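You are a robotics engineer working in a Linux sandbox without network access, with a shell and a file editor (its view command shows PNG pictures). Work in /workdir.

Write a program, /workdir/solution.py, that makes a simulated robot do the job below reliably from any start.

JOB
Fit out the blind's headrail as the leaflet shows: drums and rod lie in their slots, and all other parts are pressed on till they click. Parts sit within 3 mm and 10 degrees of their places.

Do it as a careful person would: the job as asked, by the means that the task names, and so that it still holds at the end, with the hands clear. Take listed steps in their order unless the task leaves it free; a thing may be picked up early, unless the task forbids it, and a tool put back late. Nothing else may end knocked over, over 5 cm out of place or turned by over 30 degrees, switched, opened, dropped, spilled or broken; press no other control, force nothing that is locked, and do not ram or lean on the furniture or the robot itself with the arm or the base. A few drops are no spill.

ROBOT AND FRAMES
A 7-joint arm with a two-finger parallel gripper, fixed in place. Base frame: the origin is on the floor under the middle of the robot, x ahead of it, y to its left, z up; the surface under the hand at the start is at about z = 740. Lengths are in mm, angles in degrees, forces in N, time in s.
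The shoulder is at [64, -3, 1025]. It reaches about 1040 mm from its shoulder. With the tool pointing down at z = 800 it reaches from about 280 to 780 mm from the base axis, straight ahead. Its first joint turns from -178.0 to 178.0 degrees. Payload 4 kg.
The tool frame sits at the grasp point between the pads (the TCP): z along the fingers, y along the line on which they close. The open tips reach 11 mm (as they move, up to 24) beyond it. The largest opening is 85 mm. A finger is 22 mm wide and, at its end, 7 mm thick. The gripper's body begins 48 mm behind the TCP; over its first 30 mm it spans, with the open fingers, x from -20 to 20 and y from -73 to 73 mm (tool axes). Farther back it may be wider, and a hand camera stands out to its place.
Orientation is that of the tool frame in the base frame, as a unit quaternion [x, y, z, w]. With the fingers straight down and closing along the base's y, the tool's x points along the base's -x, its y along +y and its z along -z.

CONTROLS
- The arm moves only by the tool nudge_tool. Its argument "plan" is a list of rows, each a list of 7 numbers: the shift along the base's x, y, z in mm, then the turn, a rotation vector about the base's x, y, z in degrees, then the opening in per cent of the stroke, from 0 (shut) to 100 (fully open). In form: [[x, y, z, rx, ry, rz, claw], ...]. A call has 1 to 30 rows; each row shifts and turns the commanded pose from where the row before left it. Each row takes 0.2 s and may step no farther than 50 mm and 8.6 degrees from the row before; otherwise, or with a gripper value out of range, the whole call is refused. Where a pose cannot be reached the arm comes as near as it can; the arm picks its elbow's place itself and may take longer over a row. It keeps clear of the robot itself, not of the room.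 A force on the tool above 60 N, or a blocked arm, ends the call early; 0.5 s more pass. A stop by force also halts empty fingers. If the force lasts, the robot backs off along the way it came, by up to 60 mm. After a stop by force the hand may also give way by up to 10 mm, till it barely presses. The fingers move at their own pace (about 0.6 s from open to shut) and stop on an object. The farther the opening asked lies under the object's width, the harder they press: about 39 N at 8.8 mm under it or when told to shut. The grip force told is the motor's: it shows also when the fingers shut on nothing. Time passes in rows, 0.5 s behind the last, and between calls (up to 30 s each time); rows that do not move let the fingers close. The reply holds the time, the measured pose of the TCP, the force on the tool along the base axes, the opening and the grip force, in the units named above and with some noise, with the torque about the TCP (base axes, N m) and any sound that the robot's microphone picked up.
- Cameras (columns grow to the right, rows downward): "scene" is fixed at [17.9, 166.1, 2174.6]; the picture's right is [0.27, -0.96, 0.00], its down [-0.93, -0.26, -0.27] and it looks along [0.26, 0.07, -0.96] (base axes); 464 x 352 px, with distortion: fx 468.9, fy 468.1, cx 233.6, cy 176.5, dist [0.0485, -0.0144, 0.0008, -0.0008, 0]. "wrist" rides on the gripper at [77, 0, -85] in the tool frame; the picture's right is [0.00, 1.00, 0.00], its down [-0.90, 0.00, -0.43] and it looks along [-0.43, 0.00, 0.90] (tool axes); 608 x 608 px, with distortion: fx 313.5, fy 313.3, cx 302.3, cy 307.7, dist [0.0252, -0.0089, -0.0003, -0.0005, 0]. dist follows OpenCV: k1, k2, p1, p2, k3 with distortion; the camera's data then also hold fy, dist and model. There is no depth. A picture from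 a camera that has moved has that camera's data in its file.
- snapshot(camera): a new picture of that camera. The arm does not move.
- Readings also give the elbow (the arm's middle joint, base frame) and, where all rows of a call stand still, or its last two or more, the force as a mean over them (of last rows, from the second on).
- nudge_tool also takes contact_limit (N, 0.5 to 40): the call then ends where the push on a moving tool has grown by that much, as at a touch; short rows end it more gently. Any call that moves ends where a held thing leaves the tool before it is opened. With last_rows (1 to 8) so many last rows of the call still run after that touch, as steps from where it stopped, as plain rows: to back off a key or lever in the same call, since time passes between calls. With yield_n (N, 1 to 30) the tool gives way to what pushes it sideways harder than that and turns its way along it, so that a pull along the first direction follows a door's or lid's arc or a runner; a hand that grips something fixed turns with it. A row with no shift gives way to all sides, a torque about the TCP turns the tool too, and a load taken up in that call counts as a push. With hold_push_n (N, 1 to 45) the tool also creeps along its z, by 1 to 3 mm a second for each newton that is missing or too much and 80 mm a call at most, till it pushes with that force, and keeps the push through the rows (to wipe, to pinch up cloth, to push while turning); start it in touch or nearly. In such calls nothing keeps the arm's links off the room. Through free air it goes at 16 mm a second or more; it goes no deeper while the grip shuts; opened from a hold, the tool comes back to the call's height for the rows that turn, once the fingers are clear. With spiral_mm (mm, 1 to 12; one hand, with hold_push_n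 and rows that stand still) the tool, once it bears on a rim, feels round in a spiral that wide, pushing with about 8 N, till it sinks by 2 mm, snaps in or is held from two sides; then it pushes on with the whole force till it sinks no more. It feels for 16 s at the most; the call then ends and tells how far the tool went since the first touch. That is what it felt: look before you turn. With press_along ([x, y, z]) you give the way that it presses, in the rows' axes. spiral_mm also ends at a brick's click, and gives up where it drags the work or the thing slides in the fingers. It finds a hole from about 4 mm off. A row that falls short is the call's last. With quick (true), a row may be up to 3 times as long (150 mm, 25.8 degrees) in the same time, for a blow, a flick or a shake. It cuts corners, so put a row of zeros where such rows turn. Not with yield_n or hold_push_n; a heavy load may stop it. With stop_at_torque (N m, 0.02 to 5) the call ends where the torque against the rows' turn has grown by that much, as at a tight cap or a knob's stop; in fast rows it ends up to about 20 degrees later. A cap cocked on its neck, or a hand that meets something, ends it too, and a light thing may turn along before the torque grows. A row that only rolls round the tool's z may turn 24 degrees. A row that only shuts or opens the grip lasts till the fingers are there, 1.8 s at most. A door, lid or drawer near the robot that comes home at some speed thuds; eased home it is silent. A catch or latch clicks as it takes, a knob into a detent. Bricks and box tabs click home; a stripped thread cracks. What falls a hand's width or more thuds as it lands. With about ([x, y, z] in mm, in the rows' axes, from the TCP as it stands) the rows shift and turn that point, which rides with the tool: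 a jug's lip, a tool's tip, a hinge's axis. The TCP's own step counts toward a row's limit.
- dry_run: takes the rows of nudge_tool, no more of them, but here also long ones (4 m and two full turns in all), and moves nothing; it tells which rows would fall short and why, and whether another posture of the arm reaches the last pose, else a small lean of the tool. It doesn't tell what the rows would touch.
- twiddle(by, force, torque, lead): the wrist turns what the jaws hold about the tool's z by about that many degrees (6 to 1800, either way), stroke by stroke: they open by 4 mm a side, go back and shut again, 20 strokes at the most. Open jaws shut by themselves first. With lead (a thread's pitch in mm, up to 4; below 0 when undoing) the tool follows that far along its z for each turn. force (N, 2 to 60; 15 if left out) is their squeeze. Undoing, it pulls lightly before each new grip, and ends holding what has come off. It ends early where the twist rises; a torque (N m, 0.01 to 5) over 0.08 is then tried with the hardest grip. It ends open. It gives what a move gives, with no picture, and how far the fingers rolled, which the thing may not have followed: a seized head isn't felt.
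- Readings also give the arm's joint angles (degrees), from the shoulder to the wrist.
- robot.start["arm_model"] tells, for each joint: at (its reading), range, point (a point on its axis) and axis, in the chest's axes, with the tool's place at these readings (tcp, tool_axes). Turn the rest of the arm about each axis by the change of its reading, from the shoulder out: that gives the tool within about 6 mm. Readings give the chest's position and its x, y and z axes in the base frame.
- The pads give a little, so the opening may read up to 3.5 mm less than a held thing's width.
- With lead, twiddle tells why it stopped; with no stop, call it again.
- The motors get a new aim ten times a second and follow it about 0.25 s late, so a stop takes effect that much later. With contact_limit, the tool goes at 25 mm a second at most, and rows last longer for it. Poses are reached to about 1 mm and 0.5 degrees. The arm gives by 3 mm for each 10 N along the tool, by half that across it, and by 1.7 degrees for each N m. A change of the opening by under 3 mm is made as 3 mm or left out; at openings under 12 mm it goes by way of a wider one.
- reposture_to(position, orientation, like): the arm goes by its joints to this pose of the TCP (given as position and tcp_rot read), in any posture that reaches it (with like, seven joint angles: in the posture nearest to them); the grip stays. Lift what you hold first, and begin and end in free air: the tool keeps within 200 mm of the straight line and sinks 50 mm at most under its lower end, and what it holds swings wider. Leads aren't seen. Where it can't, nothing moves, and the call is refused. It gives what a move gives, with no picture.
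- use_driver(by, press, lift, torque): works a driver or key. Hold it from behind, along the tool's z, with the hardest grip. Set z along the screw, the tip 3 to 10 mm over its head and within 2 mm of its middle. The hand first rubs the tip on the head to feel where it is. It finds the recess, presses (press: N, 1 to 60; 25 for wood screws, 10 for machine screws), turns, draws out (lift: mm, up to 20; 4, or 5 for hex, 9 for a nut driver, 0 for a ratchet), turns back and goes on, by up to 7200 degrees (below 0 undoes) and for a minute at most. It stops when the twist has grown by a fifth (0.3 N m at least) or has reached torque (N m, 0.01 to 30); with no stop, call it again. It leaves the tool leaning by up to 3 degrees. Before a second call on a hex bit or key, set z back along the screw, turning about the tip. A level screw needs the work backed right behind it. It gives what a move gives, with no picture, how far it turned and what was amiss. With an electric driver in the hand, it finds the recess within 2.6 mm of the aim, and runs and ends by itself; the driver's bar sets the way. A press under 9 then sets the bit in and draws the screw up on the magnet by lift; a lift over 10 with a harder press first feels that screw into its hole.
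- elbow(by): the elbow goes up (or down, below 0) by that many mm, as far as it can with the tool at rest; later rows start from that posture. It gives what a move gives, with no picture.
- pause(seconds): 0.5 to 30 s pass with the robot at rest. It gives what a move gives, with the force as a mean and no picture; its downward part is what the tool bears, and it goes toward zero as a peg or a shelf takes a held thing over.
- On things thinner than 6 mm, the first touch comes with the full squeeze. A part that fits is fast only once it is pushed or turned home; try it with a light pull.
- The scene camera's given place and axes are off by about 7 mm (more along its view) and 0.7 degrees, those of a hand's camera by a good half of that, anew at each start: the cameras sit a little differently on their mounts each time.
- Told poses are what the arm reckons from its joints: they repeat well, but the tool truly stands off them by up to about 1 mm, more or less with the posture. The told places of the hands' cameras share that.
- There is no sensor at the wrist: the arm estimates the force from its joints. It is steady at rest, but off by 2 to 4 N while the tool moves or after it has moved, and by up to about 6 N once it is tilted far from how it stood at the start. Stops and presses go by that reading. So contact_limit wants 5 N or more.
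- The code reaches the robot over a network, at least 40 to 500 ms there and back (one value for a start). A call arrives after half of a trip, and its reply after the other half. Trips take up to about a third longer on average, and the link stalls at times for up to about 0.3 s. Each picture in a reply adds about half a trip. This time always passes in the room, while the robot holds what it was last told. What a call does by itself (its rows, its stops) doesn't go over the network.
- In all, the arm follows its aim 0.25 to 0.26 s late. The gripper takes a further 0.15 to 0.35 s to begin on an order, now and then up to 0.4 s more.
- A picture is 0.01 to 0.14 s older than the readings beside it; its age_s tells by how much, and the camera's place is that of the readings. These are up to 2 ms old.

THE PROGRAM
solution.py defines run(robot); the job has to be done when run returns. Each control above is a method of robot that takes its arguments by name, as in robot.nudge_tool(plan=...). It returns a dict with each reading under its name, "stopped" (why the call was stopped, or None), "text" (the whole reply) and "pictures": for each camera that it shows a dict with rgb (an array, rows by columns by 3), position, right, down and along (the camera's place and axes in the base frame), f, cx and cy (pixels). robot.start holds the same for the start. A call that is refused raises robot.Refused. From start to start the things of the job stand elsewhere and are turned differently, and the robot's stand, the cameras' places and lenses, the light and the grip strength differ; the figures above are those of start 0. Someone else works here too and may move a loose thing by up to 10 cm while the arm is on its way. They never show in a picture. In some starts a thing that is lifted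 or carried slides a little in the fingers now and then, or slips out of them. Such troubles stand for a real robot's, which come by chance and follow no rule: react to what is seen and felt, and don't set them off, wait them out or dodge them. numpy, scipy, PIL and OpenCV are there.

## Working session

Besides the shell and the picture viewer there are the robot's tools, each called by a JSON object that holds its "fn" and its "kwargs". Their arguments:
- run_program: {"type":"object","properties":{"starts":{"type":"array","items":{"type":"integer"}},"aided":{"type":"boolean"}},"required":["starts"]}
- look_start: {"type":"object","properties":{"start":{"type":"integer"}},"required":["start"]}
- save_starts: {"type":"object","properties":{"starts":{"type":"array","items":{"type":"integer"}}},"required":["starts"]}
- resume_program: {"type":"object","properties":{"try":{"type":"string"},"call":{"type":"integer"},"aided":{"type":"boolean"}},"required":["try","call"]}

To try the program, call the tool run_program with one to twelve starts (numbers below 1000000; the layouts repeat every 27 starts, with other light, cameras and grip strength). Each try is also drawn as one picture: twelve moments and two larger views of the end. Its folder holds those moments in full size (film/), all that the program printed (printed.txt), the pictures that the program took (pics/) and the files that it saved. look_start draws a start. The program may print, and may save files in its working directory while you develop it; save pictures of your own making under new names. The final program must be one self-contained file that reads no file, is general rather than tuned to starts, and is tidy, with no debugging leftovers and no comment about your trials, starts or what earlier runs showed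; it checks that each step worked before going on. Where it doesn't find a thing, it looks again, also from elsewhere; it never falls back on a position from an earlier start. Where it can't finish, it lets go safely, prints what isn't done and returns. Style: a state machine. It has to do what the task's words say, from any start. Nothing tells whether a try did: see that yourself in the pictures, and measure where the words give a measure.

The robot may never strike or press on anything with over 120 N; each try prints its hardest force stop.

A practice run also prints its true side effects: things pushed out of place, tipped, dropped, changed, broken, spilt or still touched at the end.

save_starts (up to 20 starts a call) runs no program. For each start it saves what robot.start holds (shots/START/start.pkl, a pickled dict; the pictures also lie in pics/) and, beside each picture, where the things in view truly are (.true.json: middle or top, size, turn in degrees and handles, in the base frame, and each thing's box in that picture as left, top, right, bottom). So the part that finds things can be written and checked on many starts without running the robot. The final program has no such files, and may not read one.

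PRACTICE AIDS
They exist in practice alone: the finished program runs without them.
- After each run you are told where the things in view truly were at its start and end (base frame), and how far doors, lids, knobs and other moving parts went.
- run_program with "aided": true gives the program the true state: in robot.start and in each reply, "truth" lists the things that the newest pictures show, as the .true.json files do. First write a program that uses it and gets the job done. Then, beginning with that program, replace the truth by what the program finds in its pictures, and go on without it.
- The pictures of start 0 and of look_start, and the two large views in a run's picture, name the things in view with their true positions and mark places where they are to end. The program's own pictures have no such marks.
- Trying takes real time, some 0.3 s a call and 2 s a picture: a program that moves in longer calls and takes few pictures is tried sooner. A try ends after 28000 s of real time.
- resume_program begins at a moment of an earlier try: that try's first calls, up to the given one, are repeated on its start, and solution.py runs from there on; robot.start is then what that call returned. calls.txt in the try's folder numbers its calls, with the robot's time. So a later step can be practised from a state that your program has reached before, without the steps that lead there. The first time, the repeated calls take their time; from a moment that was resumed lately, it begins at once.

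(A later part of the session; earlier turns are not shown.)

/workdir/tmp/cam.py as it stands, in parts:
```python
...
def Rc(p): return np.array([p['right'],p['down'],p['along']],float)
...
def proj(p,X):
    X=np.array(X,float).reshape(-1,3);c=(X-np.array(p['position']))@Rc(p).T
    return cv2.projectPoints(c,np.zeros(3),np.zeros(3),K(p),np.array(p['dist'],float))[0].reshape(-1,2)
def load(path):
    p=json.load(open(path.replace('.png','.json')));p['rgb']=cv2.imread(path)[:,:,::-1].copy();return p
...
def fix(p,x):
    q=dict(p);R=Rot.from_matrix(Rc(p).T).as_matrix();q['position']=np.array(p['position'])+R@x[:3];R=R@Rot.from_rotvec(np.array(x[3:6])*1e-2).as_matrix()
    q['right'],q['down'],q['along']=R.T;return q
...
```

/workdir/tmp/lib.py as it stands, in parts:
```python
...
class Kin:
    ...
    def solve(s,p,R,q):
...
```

View /workdir/tmp/a.png

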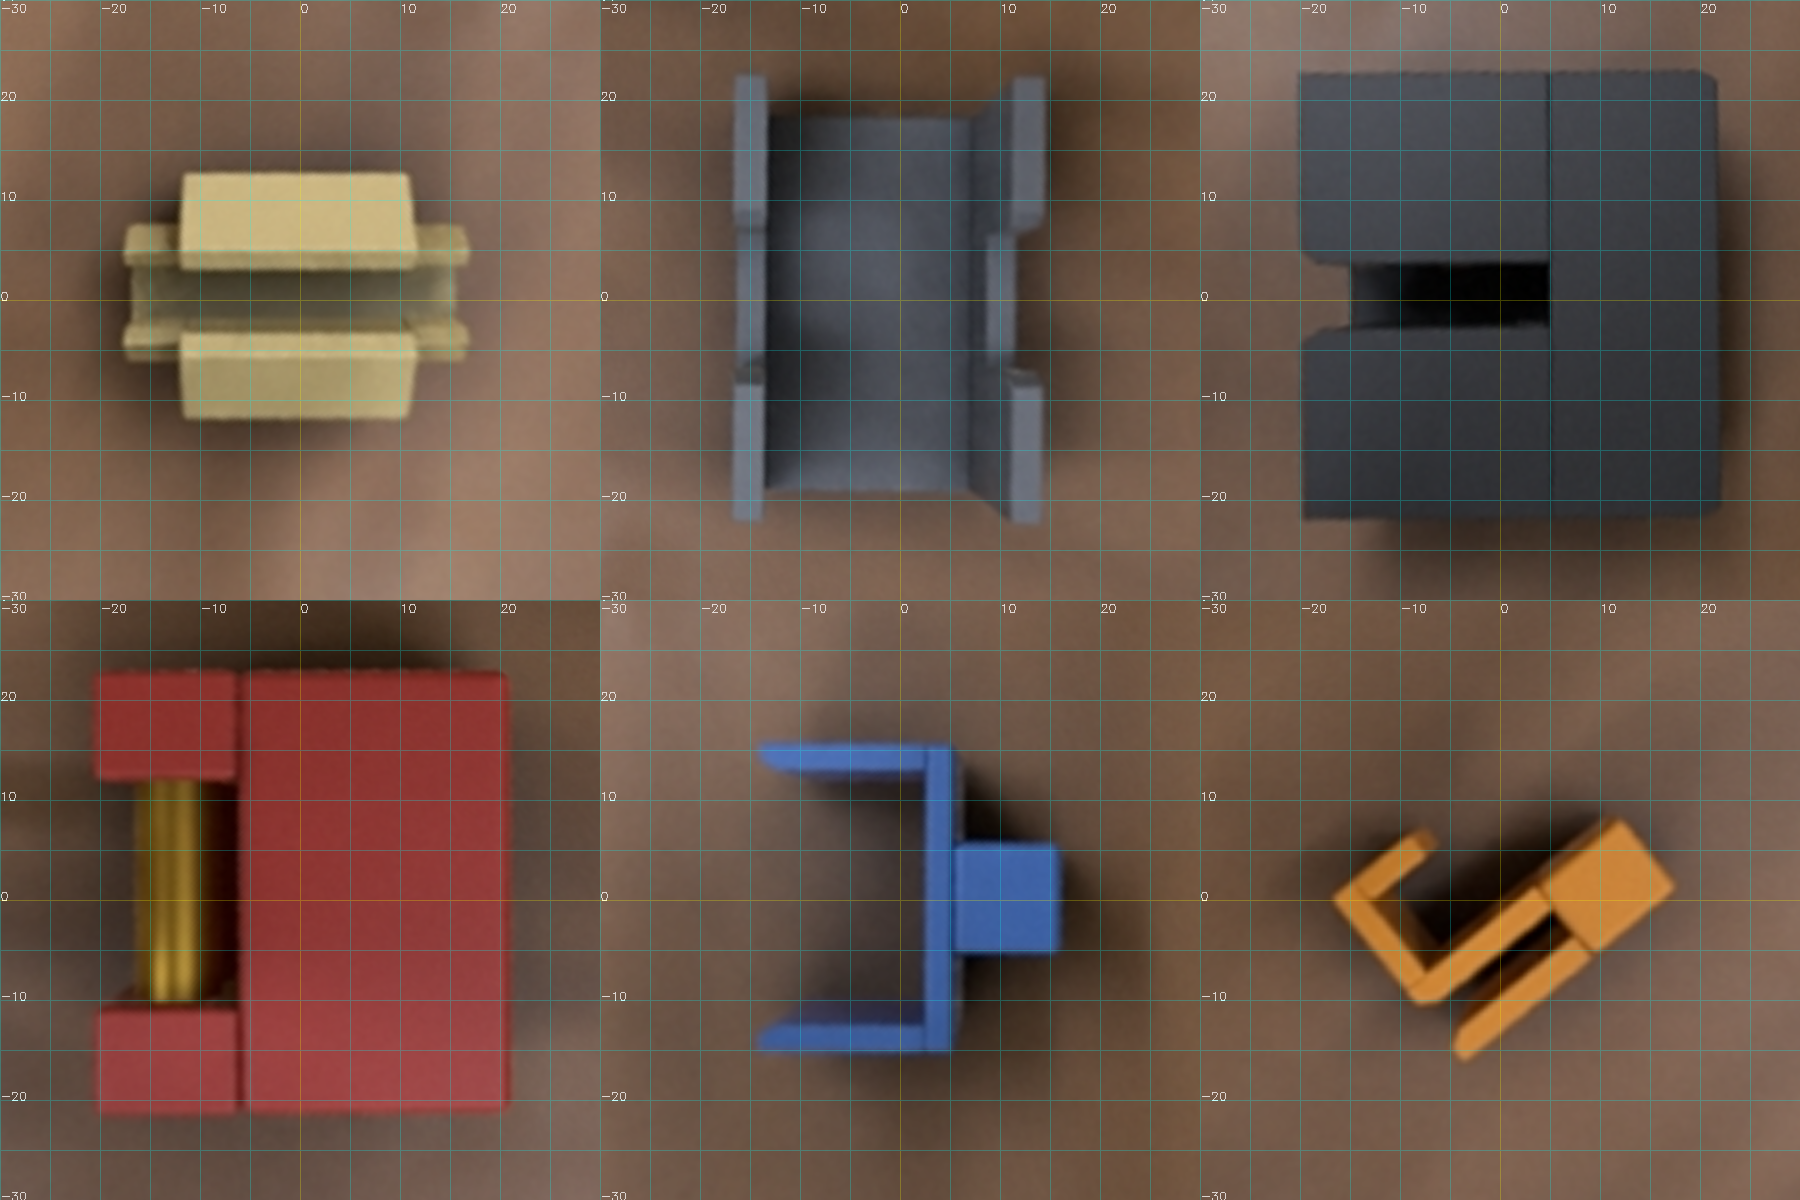

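```bash
cd /workdir; python3 -c "
import sys;sys.path.insert(0,'tmp')
from cam import *
S={}
ims=[]
for i in list(range(29))+[31]:
    d=pickle.load(open(f'shots/{i}/start.pkl','rb'));p=d['pictures']['wrist'];R=Rot.from_quat(d['tcp_rot']).as_matrix()
    print(i,np.round(R.T@(p['position']-d['position']),1),np.round(R.T@p['along'],3),np.round(R.T@p['right'],3),p['f'],p['fy'],p['cx'],p['cy'],p['dist'],d['opening'])
    for t in json.load(open(f'shots/{i}/pics/000_scene.true.json'))['things']: S.setdefault(t['name'],set()).add((*t['size'],*t['foot_top_z'],t['tilt']))
    im=p['rgb'][:,:,::-1].copy()
    X=np.array([[11,42.6,11],[11,-42.6,11],[-11,42.6,11],[-11,-42.6,11],[11,42.6,-26.5],[11,-42.6,-26.5]])@R.T+d['position']
    for u in proj(p,X): cv2.circle(im,tuple(int(round(x)) for x in u),2,(0,255,0),-1)
    ims.append(im[330:530,100:508])
print(S)
cv2.imwrite('tmp/a.png',np.vstack([np.hstack(ims[r*4:r*4+4]) for r in range(4)]))
"
```

```text
0 [ 76.5  -0.1 -84.8] [-0.428 -0.     0.904] [0.001 1.    0.001] 313.5 313.3 302.3 307.7 [ 0.0252 -0.0089 -0.0003 -0.0005  0.    ] 85.3
1 [ 76.7  -0.4 -84.5] [-0.43   0.     0.903] [0.001 1.    0.   ] 313.5 313.3 302.3 307.7 [ 0.0252 -0.0089 -0.0003 -0.0005  0.    ] 85.2
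2 [ 77.    0.2 -84.6] [-0.431 -0.002  0.902] [-0.002  1.     0.001] 313.5 313.3 302.3 307.7 [ 0.0252 -0.0089 -0.0003 -0.0005  0.    ] 85.1
3 [ 76.9  -0.2 -84.8] [-0.429  0.     0.903] [ 0.     1.    -0.001] 313.5 313.3 302.3 307.7 [ 0.0252 -0.0089 -0.0003 -0.0005  0.    ] 85.1
4 [ 76.7   0.2 -83.9] [-0.43  -0.     0.903] [-0.001  1.     0.   ] 313.5 313.3 302.3 307.7 [ 0.0252 -0.0089 -0.0003 -0.0005  0.    ] 85.2
5 [ 76.9   0.1 -84.7] [-0.429 -0.     0.903] [-0.001  1.    -0.   ] 313.5 313.3 302.3 307.7 [ 0.0252 -0.0089 -0.0003 -0.0005  0.    ] 85.2
6 [ 77.1  -0.3 -84.6] [-0.43  -0.001  0.903] [0.    1.    0.001] 313.5 313.3 302.3 307.7 [ 0.0252 -0.0089 -0.0003 -0.0005  0.    ] 85.2
7 [ 76.6   0.  -84.8] [-0.43   0.001  0.903] [ 0.001  1.    -0.001] 313.5 313.3 302.3 307.7 [ 0.0252 -0.0089 -0.0003 -0.0005  0.    ] 85.2
8 [ 77.   -0.1 -84.6] [-0.43   0.     0.903] [0.001 1.    0.   ] 313.5 313.3 302.3 307.7 [ 0.0252 -0.0089 -0.0003 -0.0005  0.    ] 85.2
9 [ 76.8   0.2 -84.7] [-0.43  -0.     0.903] [0.    1.    0.001] 313.5 313.3 302.3 307.7 [ 0.0252 -0.0089 -0.0003 -0.0005  0.    ] 85.1
10 [ 76.9  -0.1 -84.5] [-0.43   0.     0.903] [-0.001  1.    -0.001] 313.5 313.3 302.3 307.7 [ 0.0252 -0.0089 -0.0003 -0.0005  0.    ] 85.3
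11 [ 76.8  -0.1 -84.3] [-0.431 -0.001  0.902] [0.    1.    0.001] 313.5 313.3 302.3 307.7 [ 0.0252 -0.0089 -0.0003 -0.0005  0.    ] 85.1
12 [ 76.7   0.2 -84.6] [-0.429 -0.     0.903] [-0.001  1.    -0.   ] 313.5 313.3 302.3 307.7 [ 0.0252 -0.0089 -0.0003 -0.0005  0.    ] 85.1
13 [ 76.8  -0.  -84.9] [-0.429  0.003  0.903] [ 0.001  1.    -0.003] 313.5 313.3 302.3 307.7 [ 0.0252 -0.0089 -0.0003 -0.0005  0.    ] 85.3
14 [ 77.2  -0.1 -84.8] [-0.431 -0.002  0.902] [0.001 1.    0.002] 313.5 313.3 302.3 307.7 [ 0.0252 -0.0089 -0.0003 -0.0005  0.    ] 85.2
15 [ 77.   -0.1 -84.6] [-0.433  0.001  0.901] [ 0.001  1.    -0.   ] 313.5 313.3 302.3 307.7 [ 0.0252 -0.0089 -0.0003 -0.0005  0.    ] 85.2
16 [ 76.9  -0.1 -84.6] [-0.43  -0.001  0.903] [-0.001  1.     0.001] 313.5 313.3 302.3 307.7 [ 0.0252 -0.0089 -0.0003 -0.0005  0.    ] 85.2
17 [ 77.    0.  -84.6] [-0.431 -0.002  0.902] [-0.002  1.     0.002] 313.5 313.3 302.3 307.7 [ 0.0252 -0.0089 -0.0003 -0.0005  0.    ] 85.1
18 [ 76.6   0.3 -84.6] [-0.431 -0.001  0.902] [0.001 1.    0.001] 313.5 313.3 302.3 307.7 [ 0.0252 -0.0089 -0.0003 -0.0005  0.    ] 85.2
19 [ 77.3  -0.2 -84.5] [-0.43   0.001  0.903] [ 0.001  1.    -0.001] 313.5 313.3 302.3 307.7 [ 0.0252 -0.0089 -0.0003 -0.0005  0.    ] 85.2
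20 [ 76.7  -0.1 -84.6] [-0.429  0.001  0.903] [ 0.     1.    -0.001] 313.5 313.3 302.3 307.7 [ 0.0252 -0.0089 -0.0003 -0.0005  0.    ] 85.3
21 [ 76.9   0.2 -84.6] [-0.431 -0.001  0.902] [-0.002  1.     0.001] 313.5 313.3 302.3 307.7 [ 0.0252 -0.0089 -0.0003 -0.0005  0.    ] 85.3
22 [ 76.8  -0.1 -84.7] [-0.43   0.001  0.903] [0.002 1.    0.   ] 313.5 313.3 302.3 307.7 [ 0.0252 -0.0089 -0.0003 -0.0005  0.    ] 85.2
23 [ 76.9   0.4 -84.8] [-0.43  -0.     0.903] [-0.002  1.    -0.001] 313.5 313.3 302.3 307.7 [ 0.0252 -0.0089 -0.0003 -0.0005  0.    ] 85.1
24 [ 77.2   0.1 -84.3] [-0.431  0.     0.902] [-0.001  1.    -0.001] 313.5 313.3 302.3 307.7 [ 0.0252 -0.0089 -0.0003 -0.0005  0.    ] 85.3
25 [ 76.8  -0.  -84.6] [-0.43   0.     0.903] [0.001 1.    0.   ] 313.5 313.3 302.3 307.7 [ 0.0252 -0.0089 -0.0003 -0.0005  0.    ] 85.1
26 [ 76.6  -0.1 -84.7] [-0.43   0.     0.903] [-0.  1. -0.] 313.5 313.3 302.3 307.7 [ 0.0252 -0.0089 -0.0003 -0.0005  0.    ] 85.1
27 [ 76.9  -0.4 -84.4] [-0.431  0.     0.902] [0.001 1.    0.   ] 313.5 313.3 302.3 307.7 [ 0.0252 -0.0089 -0.0003 -0.0005  0.    ] 85.1
28 [ 76.8  -0.1 -84.6] [-0.43   0.002  0.903] [ 0.001  1.    -0.002] 313.5 313.3 302.3 307.7 [ 0.0252 -0.0089 -0.0003 -0.0005  0.    ] 85.1
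31 [ 76.7  -0.4 -84.5] [-0.43   0.001  0.903] [ 0.     1.    -0.001] 313.5 313.3 302.3 307.7 [ 0.0252 -0.0089 -0.0003 -0.0005  0.    ] 85.3
{'ladder drum': {(38.0, 27.0, 27.0, 740.0, 767.0, 0)}, 'tilt rod': {(434.0, 6.0, 6.0, 754.0, 762.0, 0), (434.0, 6.0, 6.0, 756.0, 762.0, 0)}, 'drum cradle': {(34.0, 49.0, 30.0, 740.0, 770.0, 0)}, 'tilt gear': {(30.0, 49.0, 46.0, 740.0, 770.0, 90)}, 'cord lock': {(32.0, 49.0, 46.0, 740.0, 772.0, 90)}, 'drum clip': {(24.0, 34.0, 33.0, 740.0, 764.0, 90)}, 'end brace': {(14.0, 50.0, 48.0, 740.0, 788.0, 0), (14.0, 50.0, 48.0, 740.0, 754.0, 90)}, 'valance hook': {(20.0, 23.0, 30.0, 740.0, 760.0, 90)}}
```

View /workdir/tmp/a.png

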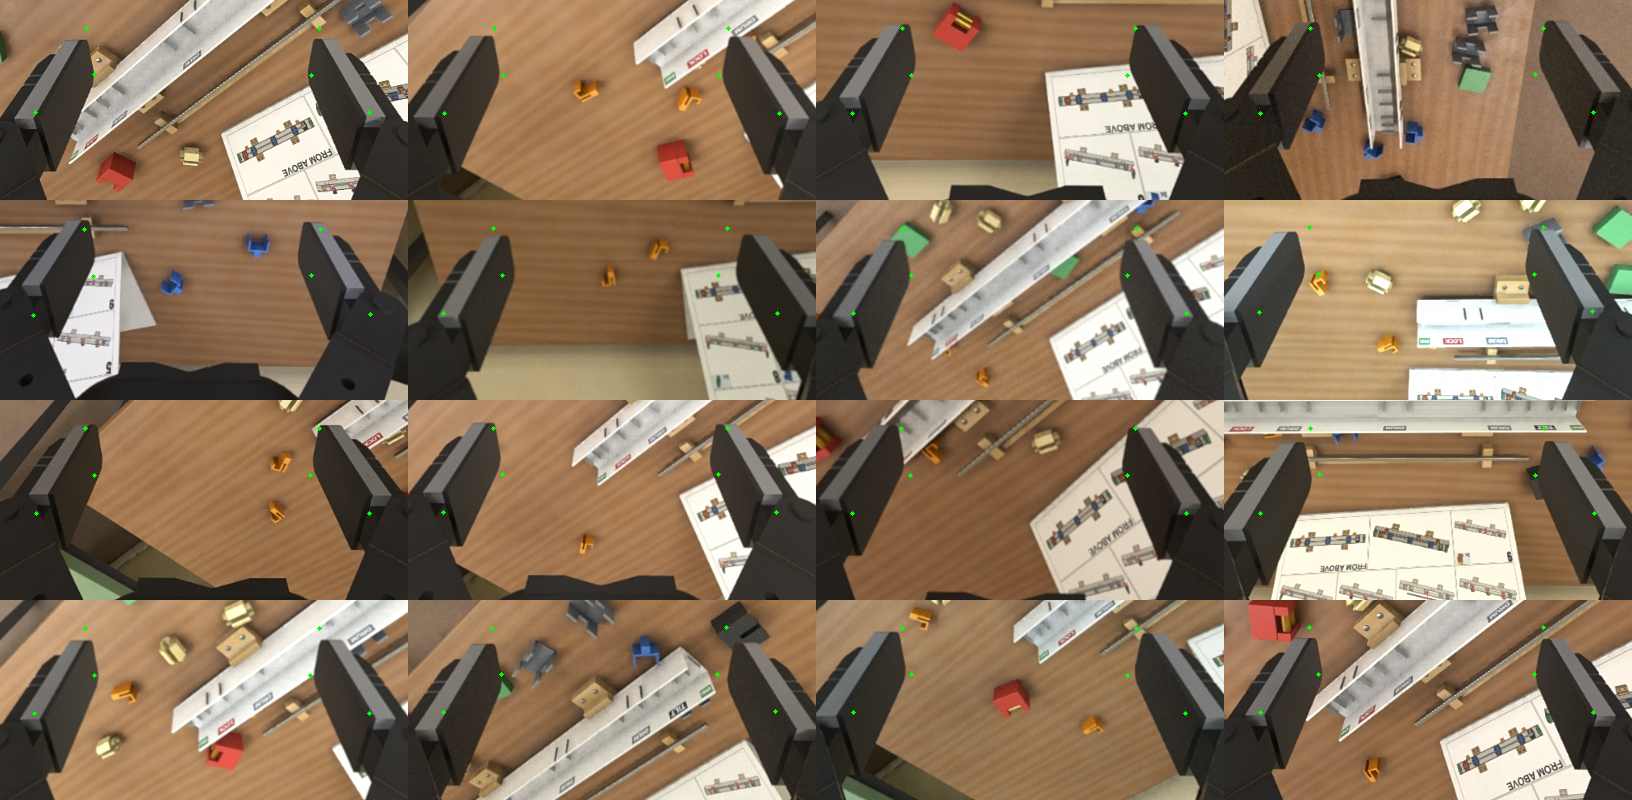

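```bash
cd /workdir; python3 -c "
import cv2,numpy as np
ims=[cv2.imread(f'shots/{i}/pics/000_scene.png') for i in range(12,28)]
for i,m in zip(range(12,28),ims): cv2.putText(m,str(i),(5,25),0,.8,(0,255,0),2)
cv2.imwrite('tmp/scenes.png',np.vstack([np.hstack(ims[r*4:r*4+4]) for r in range(4)]))
cv2.imwrite('tmp/a.png',cv2.resize(cv2.imread('shots/19/pics/000_wrist.png')[200:560],None,fx=2.5,fy=2.5,interpolation=cv2.INTER_CUBIC))
"
```

```text
(no output)
```

View /workdir/tmp/scenes.png

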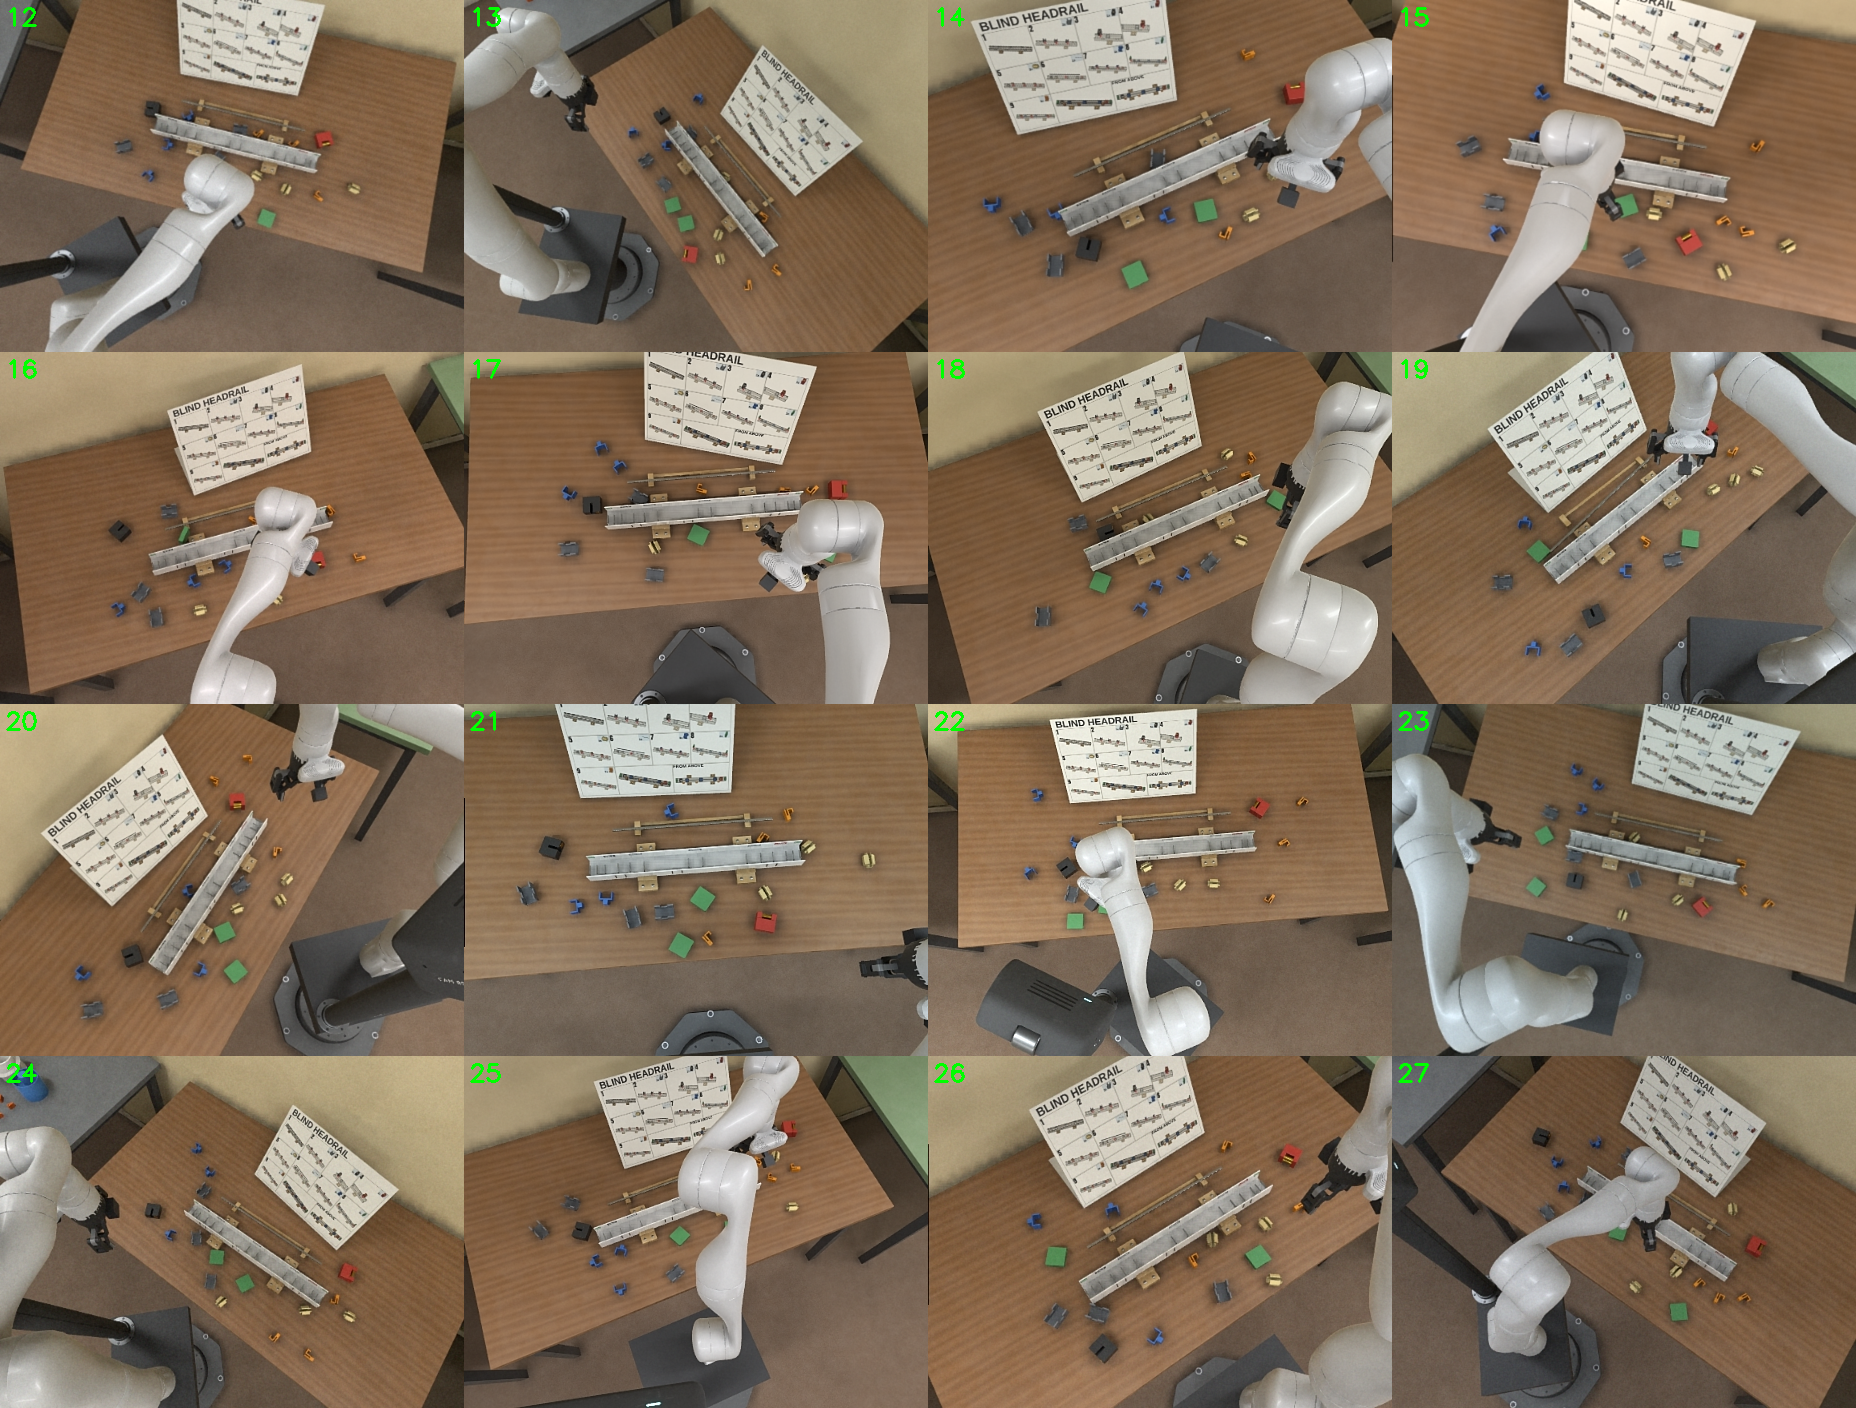

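View /workdir/tmp/a.png

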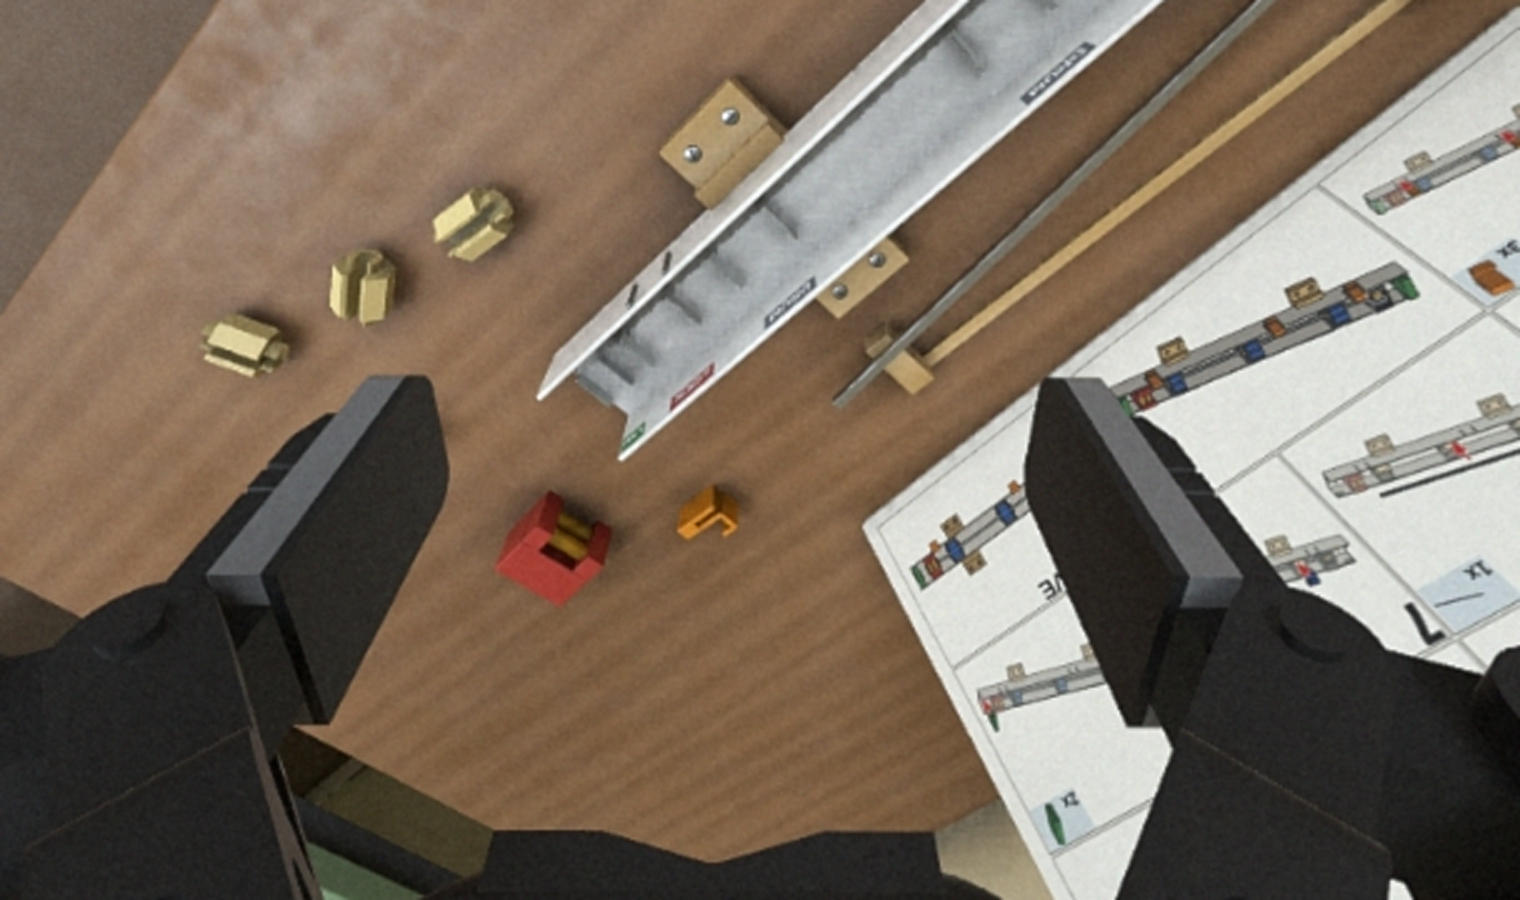

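```bash
mkdir -p /workdir/dev; cd /workdir; cat > dev/fit0.py <<'E'
# offline shape measuring
import sys;sys.path.insert(0,'tmp')
from cam import *
from scipy.spatial import ConvexHull
from scipy.optimize import least_squares
def prism(prof,a,b,axis=0):
    prof=np.array(prof,float);n=len(prof)
    V=np.vstack([np.insert(prof,axis,a,axis=1),np.insert(prof,axis,b,axis=1)])
    E=[(i,(i+1)%n) for i in range(n)]+[(n+i,n+(i+1)%n) for i in range(n)]+[(i,n+i) for i in range(n)]
    return V,np.array(E)
def box(x0,x1,y0,y1,z0,z1): return prism([(y0,z0),(y1,z0),(y1,z1),(y0,z1)],x0,x1)
def mir(pc,ax):
    V=pc[0].copy();V[:,ax]*=-1;return V,pc[1]
def both(ps,ax): return ps+[mir(p,ax) for p in ps]
def planes(V): return np.unique(np.round(ConvexHull(V).equations,6),axis=0)
class Shape:
    def __init__(s,pieces,step=1.5,extra=()):
        s.pl=[planes(V) for V,E in pieces];allp=list(pieces)+list(extra)
        s.V=np.vstack([V for V,E in allp]);A=[];B=[];T=[];o=0;X=[]
        for k,(V,E) in enumerate(allp):
            for i,j in E:
                L=np.linalg.norm(V[i]-V[j]);n=int(L/step)
                if L<2.5: continue
                for t in np.linspace(1/L,1-1/L,max(n,1)) if n>1 else [.5]: A.append(o+i);B.append(o+j);T.append(t);X.append(k>=len(pieces))
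            o+=len(V)
        s.A,s.B,s.T=np.array(A),np.array(B),np.array(T);P,D=s.pts(s.V)
        u=np.cross(D,[.3,.5,.81]);u/=np.linalg.norm(u,axis=1)[:,None];v=np.cross(D,u)
        fill=np.mean([s.inside(P+.2*(np.cos(a)*u+np.sin(a)*v)) for a in np.arange(24)*np.pi/12+.01],0)
        k=((abs(fill-.5)>.07)&(fill<.9))|np.array(X);s.A,s.B,s.T=s.A[k],s.B[k],s.T[k]
    def pts(s,V):
        D=V[s.B]-V[s.A];return V[s.A]+D*s.T[:,None],D/np.linalg.norm(D,axis=1)[:,None]
    def inside(s,P): return np.any([(P@p[:,:3].T+p[:,3]).max(1)<0 for p in s.pl],0)
    def hidden(s,P,eye):
        d=eye-P;L=np.linalg.norm(d,axis=1);d=d/L[:,None];h=np.zeros(len(P),bool)
        for p in s.pl:
            a=P@p[:,:3].T+p[:,3]+.02;b=d@p[:,:3].T;b[abs(b)<1e-9]=1e-9;t=-a/b
            h|=np.where(b<0,t,0).max(1)+.02<np.where(b>0,t,1e4).min(1)
        return h
def search(p,uv,nn,R):
    im=p.setdefault('im',cv2.GaussianBlur(np.sqrt(p['rgb'].astype(np.float32)/255),(0,0),.5))
    ts=np.arange(-R-1,R+1.01,.25);tg=np.c_[-nn[:,1],nn[:,0]];prof=0
    for k in (-1,0,1):
        X=(uv[:,None]+nn[:,None]*ts[None,:,None]+k*tg[:,None]).astype(np.float32)
        prof=prof+cv2.remap(im,X[...,0],X[...,1],cv2.INTER_CUBIC)/3
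    g=np.linalg.norm(prof[:,6:]-prof[:,:-6],axis=2);ts=ts[3:-3]
    pk=(g[:,1:-1]>g[:,2:])&(g[:,1:-1]>=g[:,:-2])
    sc=np.where(pk,np.minimum(g[:,1:-1],.15)*np.exp(-.5*(ts[1:-1]/(R*.6))**2),0);i=sc.argmax(1)+1;r=np.arange(len(uv))
    a,b,c=g[r,i-1],g[r,i],g[r,i+1];off=.5*(a-c)/np.minimum(a-2*b+c,-1e-9)
    return ts[i]+.25*np.clip(off,-1,1),np.where(sc.max(1)>0,b,0)
def pj(p,X):
    c=(X-p['position'])@Rc(p).T;x,y=c[:,0]/c[:,2],c[:,1]/c[:,2];k1,k2,p1,p2,_=p['dist'];r=x*x+y*y;f=1+k1*r+k2*r*r
    return np.c_[p['f']*(x*f+2*p1*x*y+p2*(r+2*x*x))+p['cx'],p['fy']*(y*f+p1*(r+2*y*y)+2*p2*x*y)+p['cy']]
def cradle(w=49,t=3.5,b=3,n=7,zn=14,c=2,L=34,h=30):
    return [box(-L/2,L/2,-w/2,w/2,0,b)]+both([box(L/2-t,L/2,-w/2,w/2,b,zn)]+both([prism([(n,zn),(w/2,zn),(w/2,h),(n+c,h),(n,h-c)],L/2-t,L/2)],1),0)
def gear(w=49,L=30,h=46,n=3.5,zs=18,c=2,cb=1.5,t=5):
    return [prism([(-w/2+cb,0),(w/2-cb,0),(w/2,cb),(w/2,zs),(-w/2,zs),(-w/2,cb)],-L/2,L/2),box(-L/2,-L/2+t,-n,n,zs,h-c)]+both([prism([(n,zs),(w/2,zs),(w/2,h),(n+c,h),(n,h-c)],-L/2,L/2)],1)
def lock(w=49,L=32,h=46,zs=30,t=12):
    return [box(-L/2,L/2,-w/2,w/2,0,zs)]+both([box(-L/2,L/2,w/2-t,w/2,zs,h)],1)
def clip(w=34,L=24,h=33,t=3,zl=18,zp=21,k=6,kl=24,c=1.8):
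    return [box(-L/2,L/2,-w/2,w/2,zl,zp),box(-kl/2,kl/2,-k,k,zp,h)]+both([prism([(w/2-t+c,0),(w/2,0),(w/2,zl),(w/2-t,zl),(w/2-t,c)],-L/2,L/2)],1)
def brace(w=50,L=14,h=48): return [box(-L/2,L/2,-w/2,w/2,0,h)]
def hook(L=20,h=30,n=1.7,k=4.7,zl=18,c=1.5,o=18,t=3,zp=11):
    return [box(-L/2,L/2,-k,k,zl,h),box(-L/2,L/2,-o,-k,0,t),box(-L/2,L/2,-o,-o+t,t,zp)]+both([prism([(n+c,0),(k,0),(k,zl),(n,zl),(n,c)],-L/2,L/2)],1)
def drum(r=13.5,L=25,H=38,n=3.5,q=7.2,zs=-3.5):
    def o(r,a,b):
        e=r*np.tan(np.pi/8);
        if e>n: return both([prism([(n,-r),(e,-r),(r,-e),(r,e),(e,r),(n,r)],a,b)],1)+[box(a,b,-n,n,-r,zs)]
        return both([prism([(n,-r-e+n),(r,-e),(r,e),(n,r+e-n)],a,b)],1)+[box(a,b,-n,n,-r,zs)]
    return [(V+[0,0,r],E) for V,E in o(r,-L/2,L/2)+both(o(q,L/2,H/2),0)]
import inspect
def defaults(f): return {k:float(v.default) for k,v in inspect.signature(f).parameters.items()}
LIE=np.array([[0,0,-1],[0,1,0],[1,0,0.]])
def Rz(a): return Rot.from_euler('z',a,degrees=True).as_matrix()
def draw(p,sh,V,R,t,h=80,size=450):
    P,D=sh.pts(V);vis=~sh.hidden(P,R.T@(p['position']-t));uv=pj(p,P[vis]@R.T+t);u,v=(uv.min(0)+uv.max(0))/2;k=size/2/h
    M=np.array([[k,0,size/2-u*k],[0,k,size/2-v*k]]);o=cv2.warpAffine(p['rgb'][:,:,::-1],M,(size,size),flags=cv2.INTER_CUBIC)
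    for x in uv*k+M[:,2]: cv2.circle(o,tuple(int(round(a*8)) for a in x),8,(0,255,0),-1,cv2.LINE_AA,3)
    return o
E
cat > dev/fit1.py <<'E'
import sys;sys.path.insert(0,'dev')
from fit0 import *
import glob
fs=sorted(glob.glob('runs/005_start4/pics/*wrist.png'))[-42:];P=[load(f) for f in fs]
OB=[(drum,(293,-196),-160,np.eye(3),0),(cradle,(340,216),-78,np.eye(3),0),(gear,(416,271),21,LIE,15),(lock,(602,-344),-86,LIE,16),(clip,(639,355),-3+180,LIE,12),(brace,(333,-92),8,LIE,7),(hook,(505,-448),-134+180+39,LIE,10)]
cal=np.load('tmp/cal4.npy');cal[:3]+=-11*np.array([0,-.43,.903])
par=[defaults(o[0]) for o in OB];pose=[]
for (f,c,yaw,R0,z),pr in zip(OB,par):
    V=np.vstack([v for v,e in f(**pr)]);m=(V.min(0)+V.max(0))/2;t=np.array([*c,0])-Rz(yaw)@R0@m;pose.append([t[0],t[1],yaw])
pose=np.array(pose);dv=np.zeros((42,3))
def RT(k,ps,pr):
    R=Rz(ps[2])@OB[k][3];z=740+(pr['L']/2 if OB[k][4] else 0);return R,np.array([ps[0],ps[1],z])
FIXED={('drum','r'),('cradle','h'),('gear','L'),('lock','L'),('clip','L'),('brace','L'),('hook','L')}
keys=[(k,n) for k in range(7) for n in par[k] if (OB[k][0].__name__,n) not in FIXED];p0=np.array([par[k][n] for k,n in keys])
def unpack(x):
    pr=[dict(p) for p in par]
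    for (k,n),v in zip(keys,x[153:]): pr[k][n]=v
    return x[:6],x[6:27].reshape(7,3),x[27:153].reshape(42,3),pr
x=np.r_[cal,pose.ravel(),dv.ravel(),p0];cal0=cal.copy()
def cam(i,cal,dv):
    q=fix(P[i],cal);q['position']=q['position']+dv[i];return q
for it,Rr in enumerate((9,7,5,4,3,2,2,1.5,1.5,1.5)):
    cal,pose,dv,pr=unpack(x);SH=[Shape(OB[k][0](**pr[k])) for k in range(7)];obs=[]
    for i in range(42):
        k=i//6;R,t=RT(k,pose[k],pr[k]);q=cam(i,cal,dv);Pm,D=SH[k].pts(SH[k].V);idx=np.where(~SH[k].hidden(Pm,R.T@(q['position']-t)))[0]
        uv=pj(q,Pm[idx]@R.T+t);tg=pj(q,(Pm[idx]+D[idx])@R.T+t)-uv;tg/=np.linalg.norm(tg,axis=1)[:,None];nn=np.c_[-tg[:,1],tg[:,0]]
        d,g=search(q,uv,nn,Rr);P[i]['im']=q['im'];w=np.clip(g/.06,0,1)*(g>.02);obs.append((idx,uv+nn*d[:,None],nn,w))
    def res(x):
        cal,pose,dv,pr=unpack(x);out=[]
        for k in range(7):
            R,t=RT(k,pose[k],pr[k]);W=SH[k].pts(np.vstack([v for v,e in OB[k][0](**pr[k])]))[0]@R.T+t
            for i in range(6*k,6*k+6):
                idx,uv,nn,w=obs[i];out.append(((pj(cam(i,cal,dv),W[idx])-uv)*nn).sum(1)*w)
        return np.r_[np.concatenate(out),dv.ravel()*3,(x[153:]-p0)*(30 if it<4 else .3),(cal-cal0)*[.1,.1,.1,1,1,1]]
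    r0=res(x);J=np.array([(res(x+np.eye(len(x))[j]*1e-3)-r0)/1e-3 for j in range(len(x))]).T;n=sum(len(o[0]) for o in obs);dx=np.zeros(len(x))
    for _ in range(8):
        r=r0+J@dx;w=1/(1+(r/(Rr*.25))**2);w[n:]=1;dx=-np.linalg.solve(J.T@(J*w[:,None]),J.T@(w*r0))
    x=x+dx;print(it,np.median(abs(r[:n][r0[:n]!=0])),np.round(x[:6],2))
cal,pose,dv,pr=unpack(x)
for o,p in zip(OB,pr): print(o[0].__name__,{k:round(float(v),2) for k,v in p.items()})
print(np.round(dv.reshape(7,-1),1));np.save('tmp/cal4b.npy',cal)
ims=[]
for i in range(42):
    k=i//6
    if i%6 in (0,1,3,5): sh=Shape(OB[k][0](**pr[k]));ims.append(draw(cam(i,cal,dv),sh,sh.V,*RT(k,pose[k],pr[k]),h=55 if k in (0,4,6) else 80))
cv2.imwrite('tmp/a.png',np.vstack([np.hstack(ims[4*k:4*k+4]) for k in (0,1,5,6)]))
cv2.imwrite('tmp/b.png',np.vstack([np.hstack(ims[4*k:4*k+4]) for k in (2,3,4)]))
E
time python3 dev/fit1.py
```

```text
0 0.33369977906381665 [  2.5    3.46 -11.61  -0.05  -0.09  -0.69]
1 0.30085890111037383 [  2.61   3.3  -11.6   -0.17  -0.16  -0.74]
2 0.2774319619307677 [  2.78   3.22 -11.59  -0.21  -0.26  -0.78]
3 0.2619404436934707 [  2.87   3.18 -11.57  -0.23  -0.31  -0.8 ]
4 0.22838470722217757 [  2.96   3.38 -10.67  -0.07  -0.38  -0.82]
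5 0.21123754149233556 [  3.01   3.28 -10.67  -0.14  -0.41  -0.82]
6 0.20803067026591973 [  3.02   3.31 -10.67  -0.12  -0.41  -0.83]
7 0.20144906168590673 [  3.02   3.22 -10.64  -0.18  -0.42  -0.82]
8 0.20302288283629397 [  3.07   3.19 -10.65  -0.19  -0.44  -0.84]
9 0.2021066299226858 [  3.06   3.23 -10.64  -0.17  -0.44  -0.83]
drum {'r': 13.5, 'L': 25.06, 'H': 38.1, 'n': 3.51, 'q': 7.63, 'zs': -3.15}
cradle {'w': 48.76, 't': 3.46, 'b': 3.21, 'n': 8.19, 'zn': 14.16, 'c': 1.36, 'L': 33.95, 'h': 30.0}
gear {'w': 48.88, 'L': 30.0, 'h': 45.84, 'n': 3.45, 'zs': 18.53, 'c': 1.82, 'cb': 1.16, 't': 4.53}
lock {'w': 48.48, 'L': 32.0, 'h': 45.32, 'zs': 29.98, 't': 11.54}
clip {'w': 33.65, 'L': 24.0, 'h': 32.47, 't': 2.92, 'zl': 17.96, 'zp': 20.82, 'k': 5.92, 'kl': 23.75, 'c': 0.39}
brace {'w': 49.54, 'L': 14.0, 'h': 47.49}
hook {'L': 20.0, 'h': 29.61, 'n': 1.74, 'k': 5.01, 'zl': 17.85, 'c': 1.24, 'o': 17.95, 't': 3.01, 'zp': 10.6}
[[ 0.1 -0.1 -0.   0.   0.2  0.1  0.  -0.2 -0.  -0.   0.1 -0.1 -0.1  0.1
  -0.1  0.  -0.1 -0.1]
 [-0.1  0.1  0.2 -0.1 -0.1 -0.   0.2 -0.  -0.  -0.1 -0.  -0.2 -0.  -0.1
  -0.   0.2  0.1  0. ]
 [ 0.1  0.   0.2  0.1  0.1  0.1  0.1  0.   0.2 -0.1 -0.1  0.  -0.3  0.
  -0.4  0.1 -0.1 -0. ]
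 [-0.  -0.1  0.   0.1 -0.1  0.   0.2  0.   0.2 -0.1  0.   0.2 -0.   0.
  -0.2 -0.1  0.1 -0.3]
 [ 0.   0.1 -0.1 -0.   0.   0.2 -0.1  0.2  0.1  0.  -0.1 -0.   0.  -0.
  -0.1  0.  -0.1 -0. ]
 [ 0.1  0.  -0.1 -0.1 -0.1  0.3  0.2  0.1  0.2 -0.1  0.   0.   0.  -0.1
  -0.3 -0.1 -0.  -0.3]
 [ 0.2  0.   0.1 -0.1  0.2  0.1 -0.1 -0.1  0.1 -0.1 -0.   0.   0.  -0.1
  -0.1 -0.   0.1  0. ]]
real	0m14.594s
user	0m16.223s
sys	0m0.252s
```

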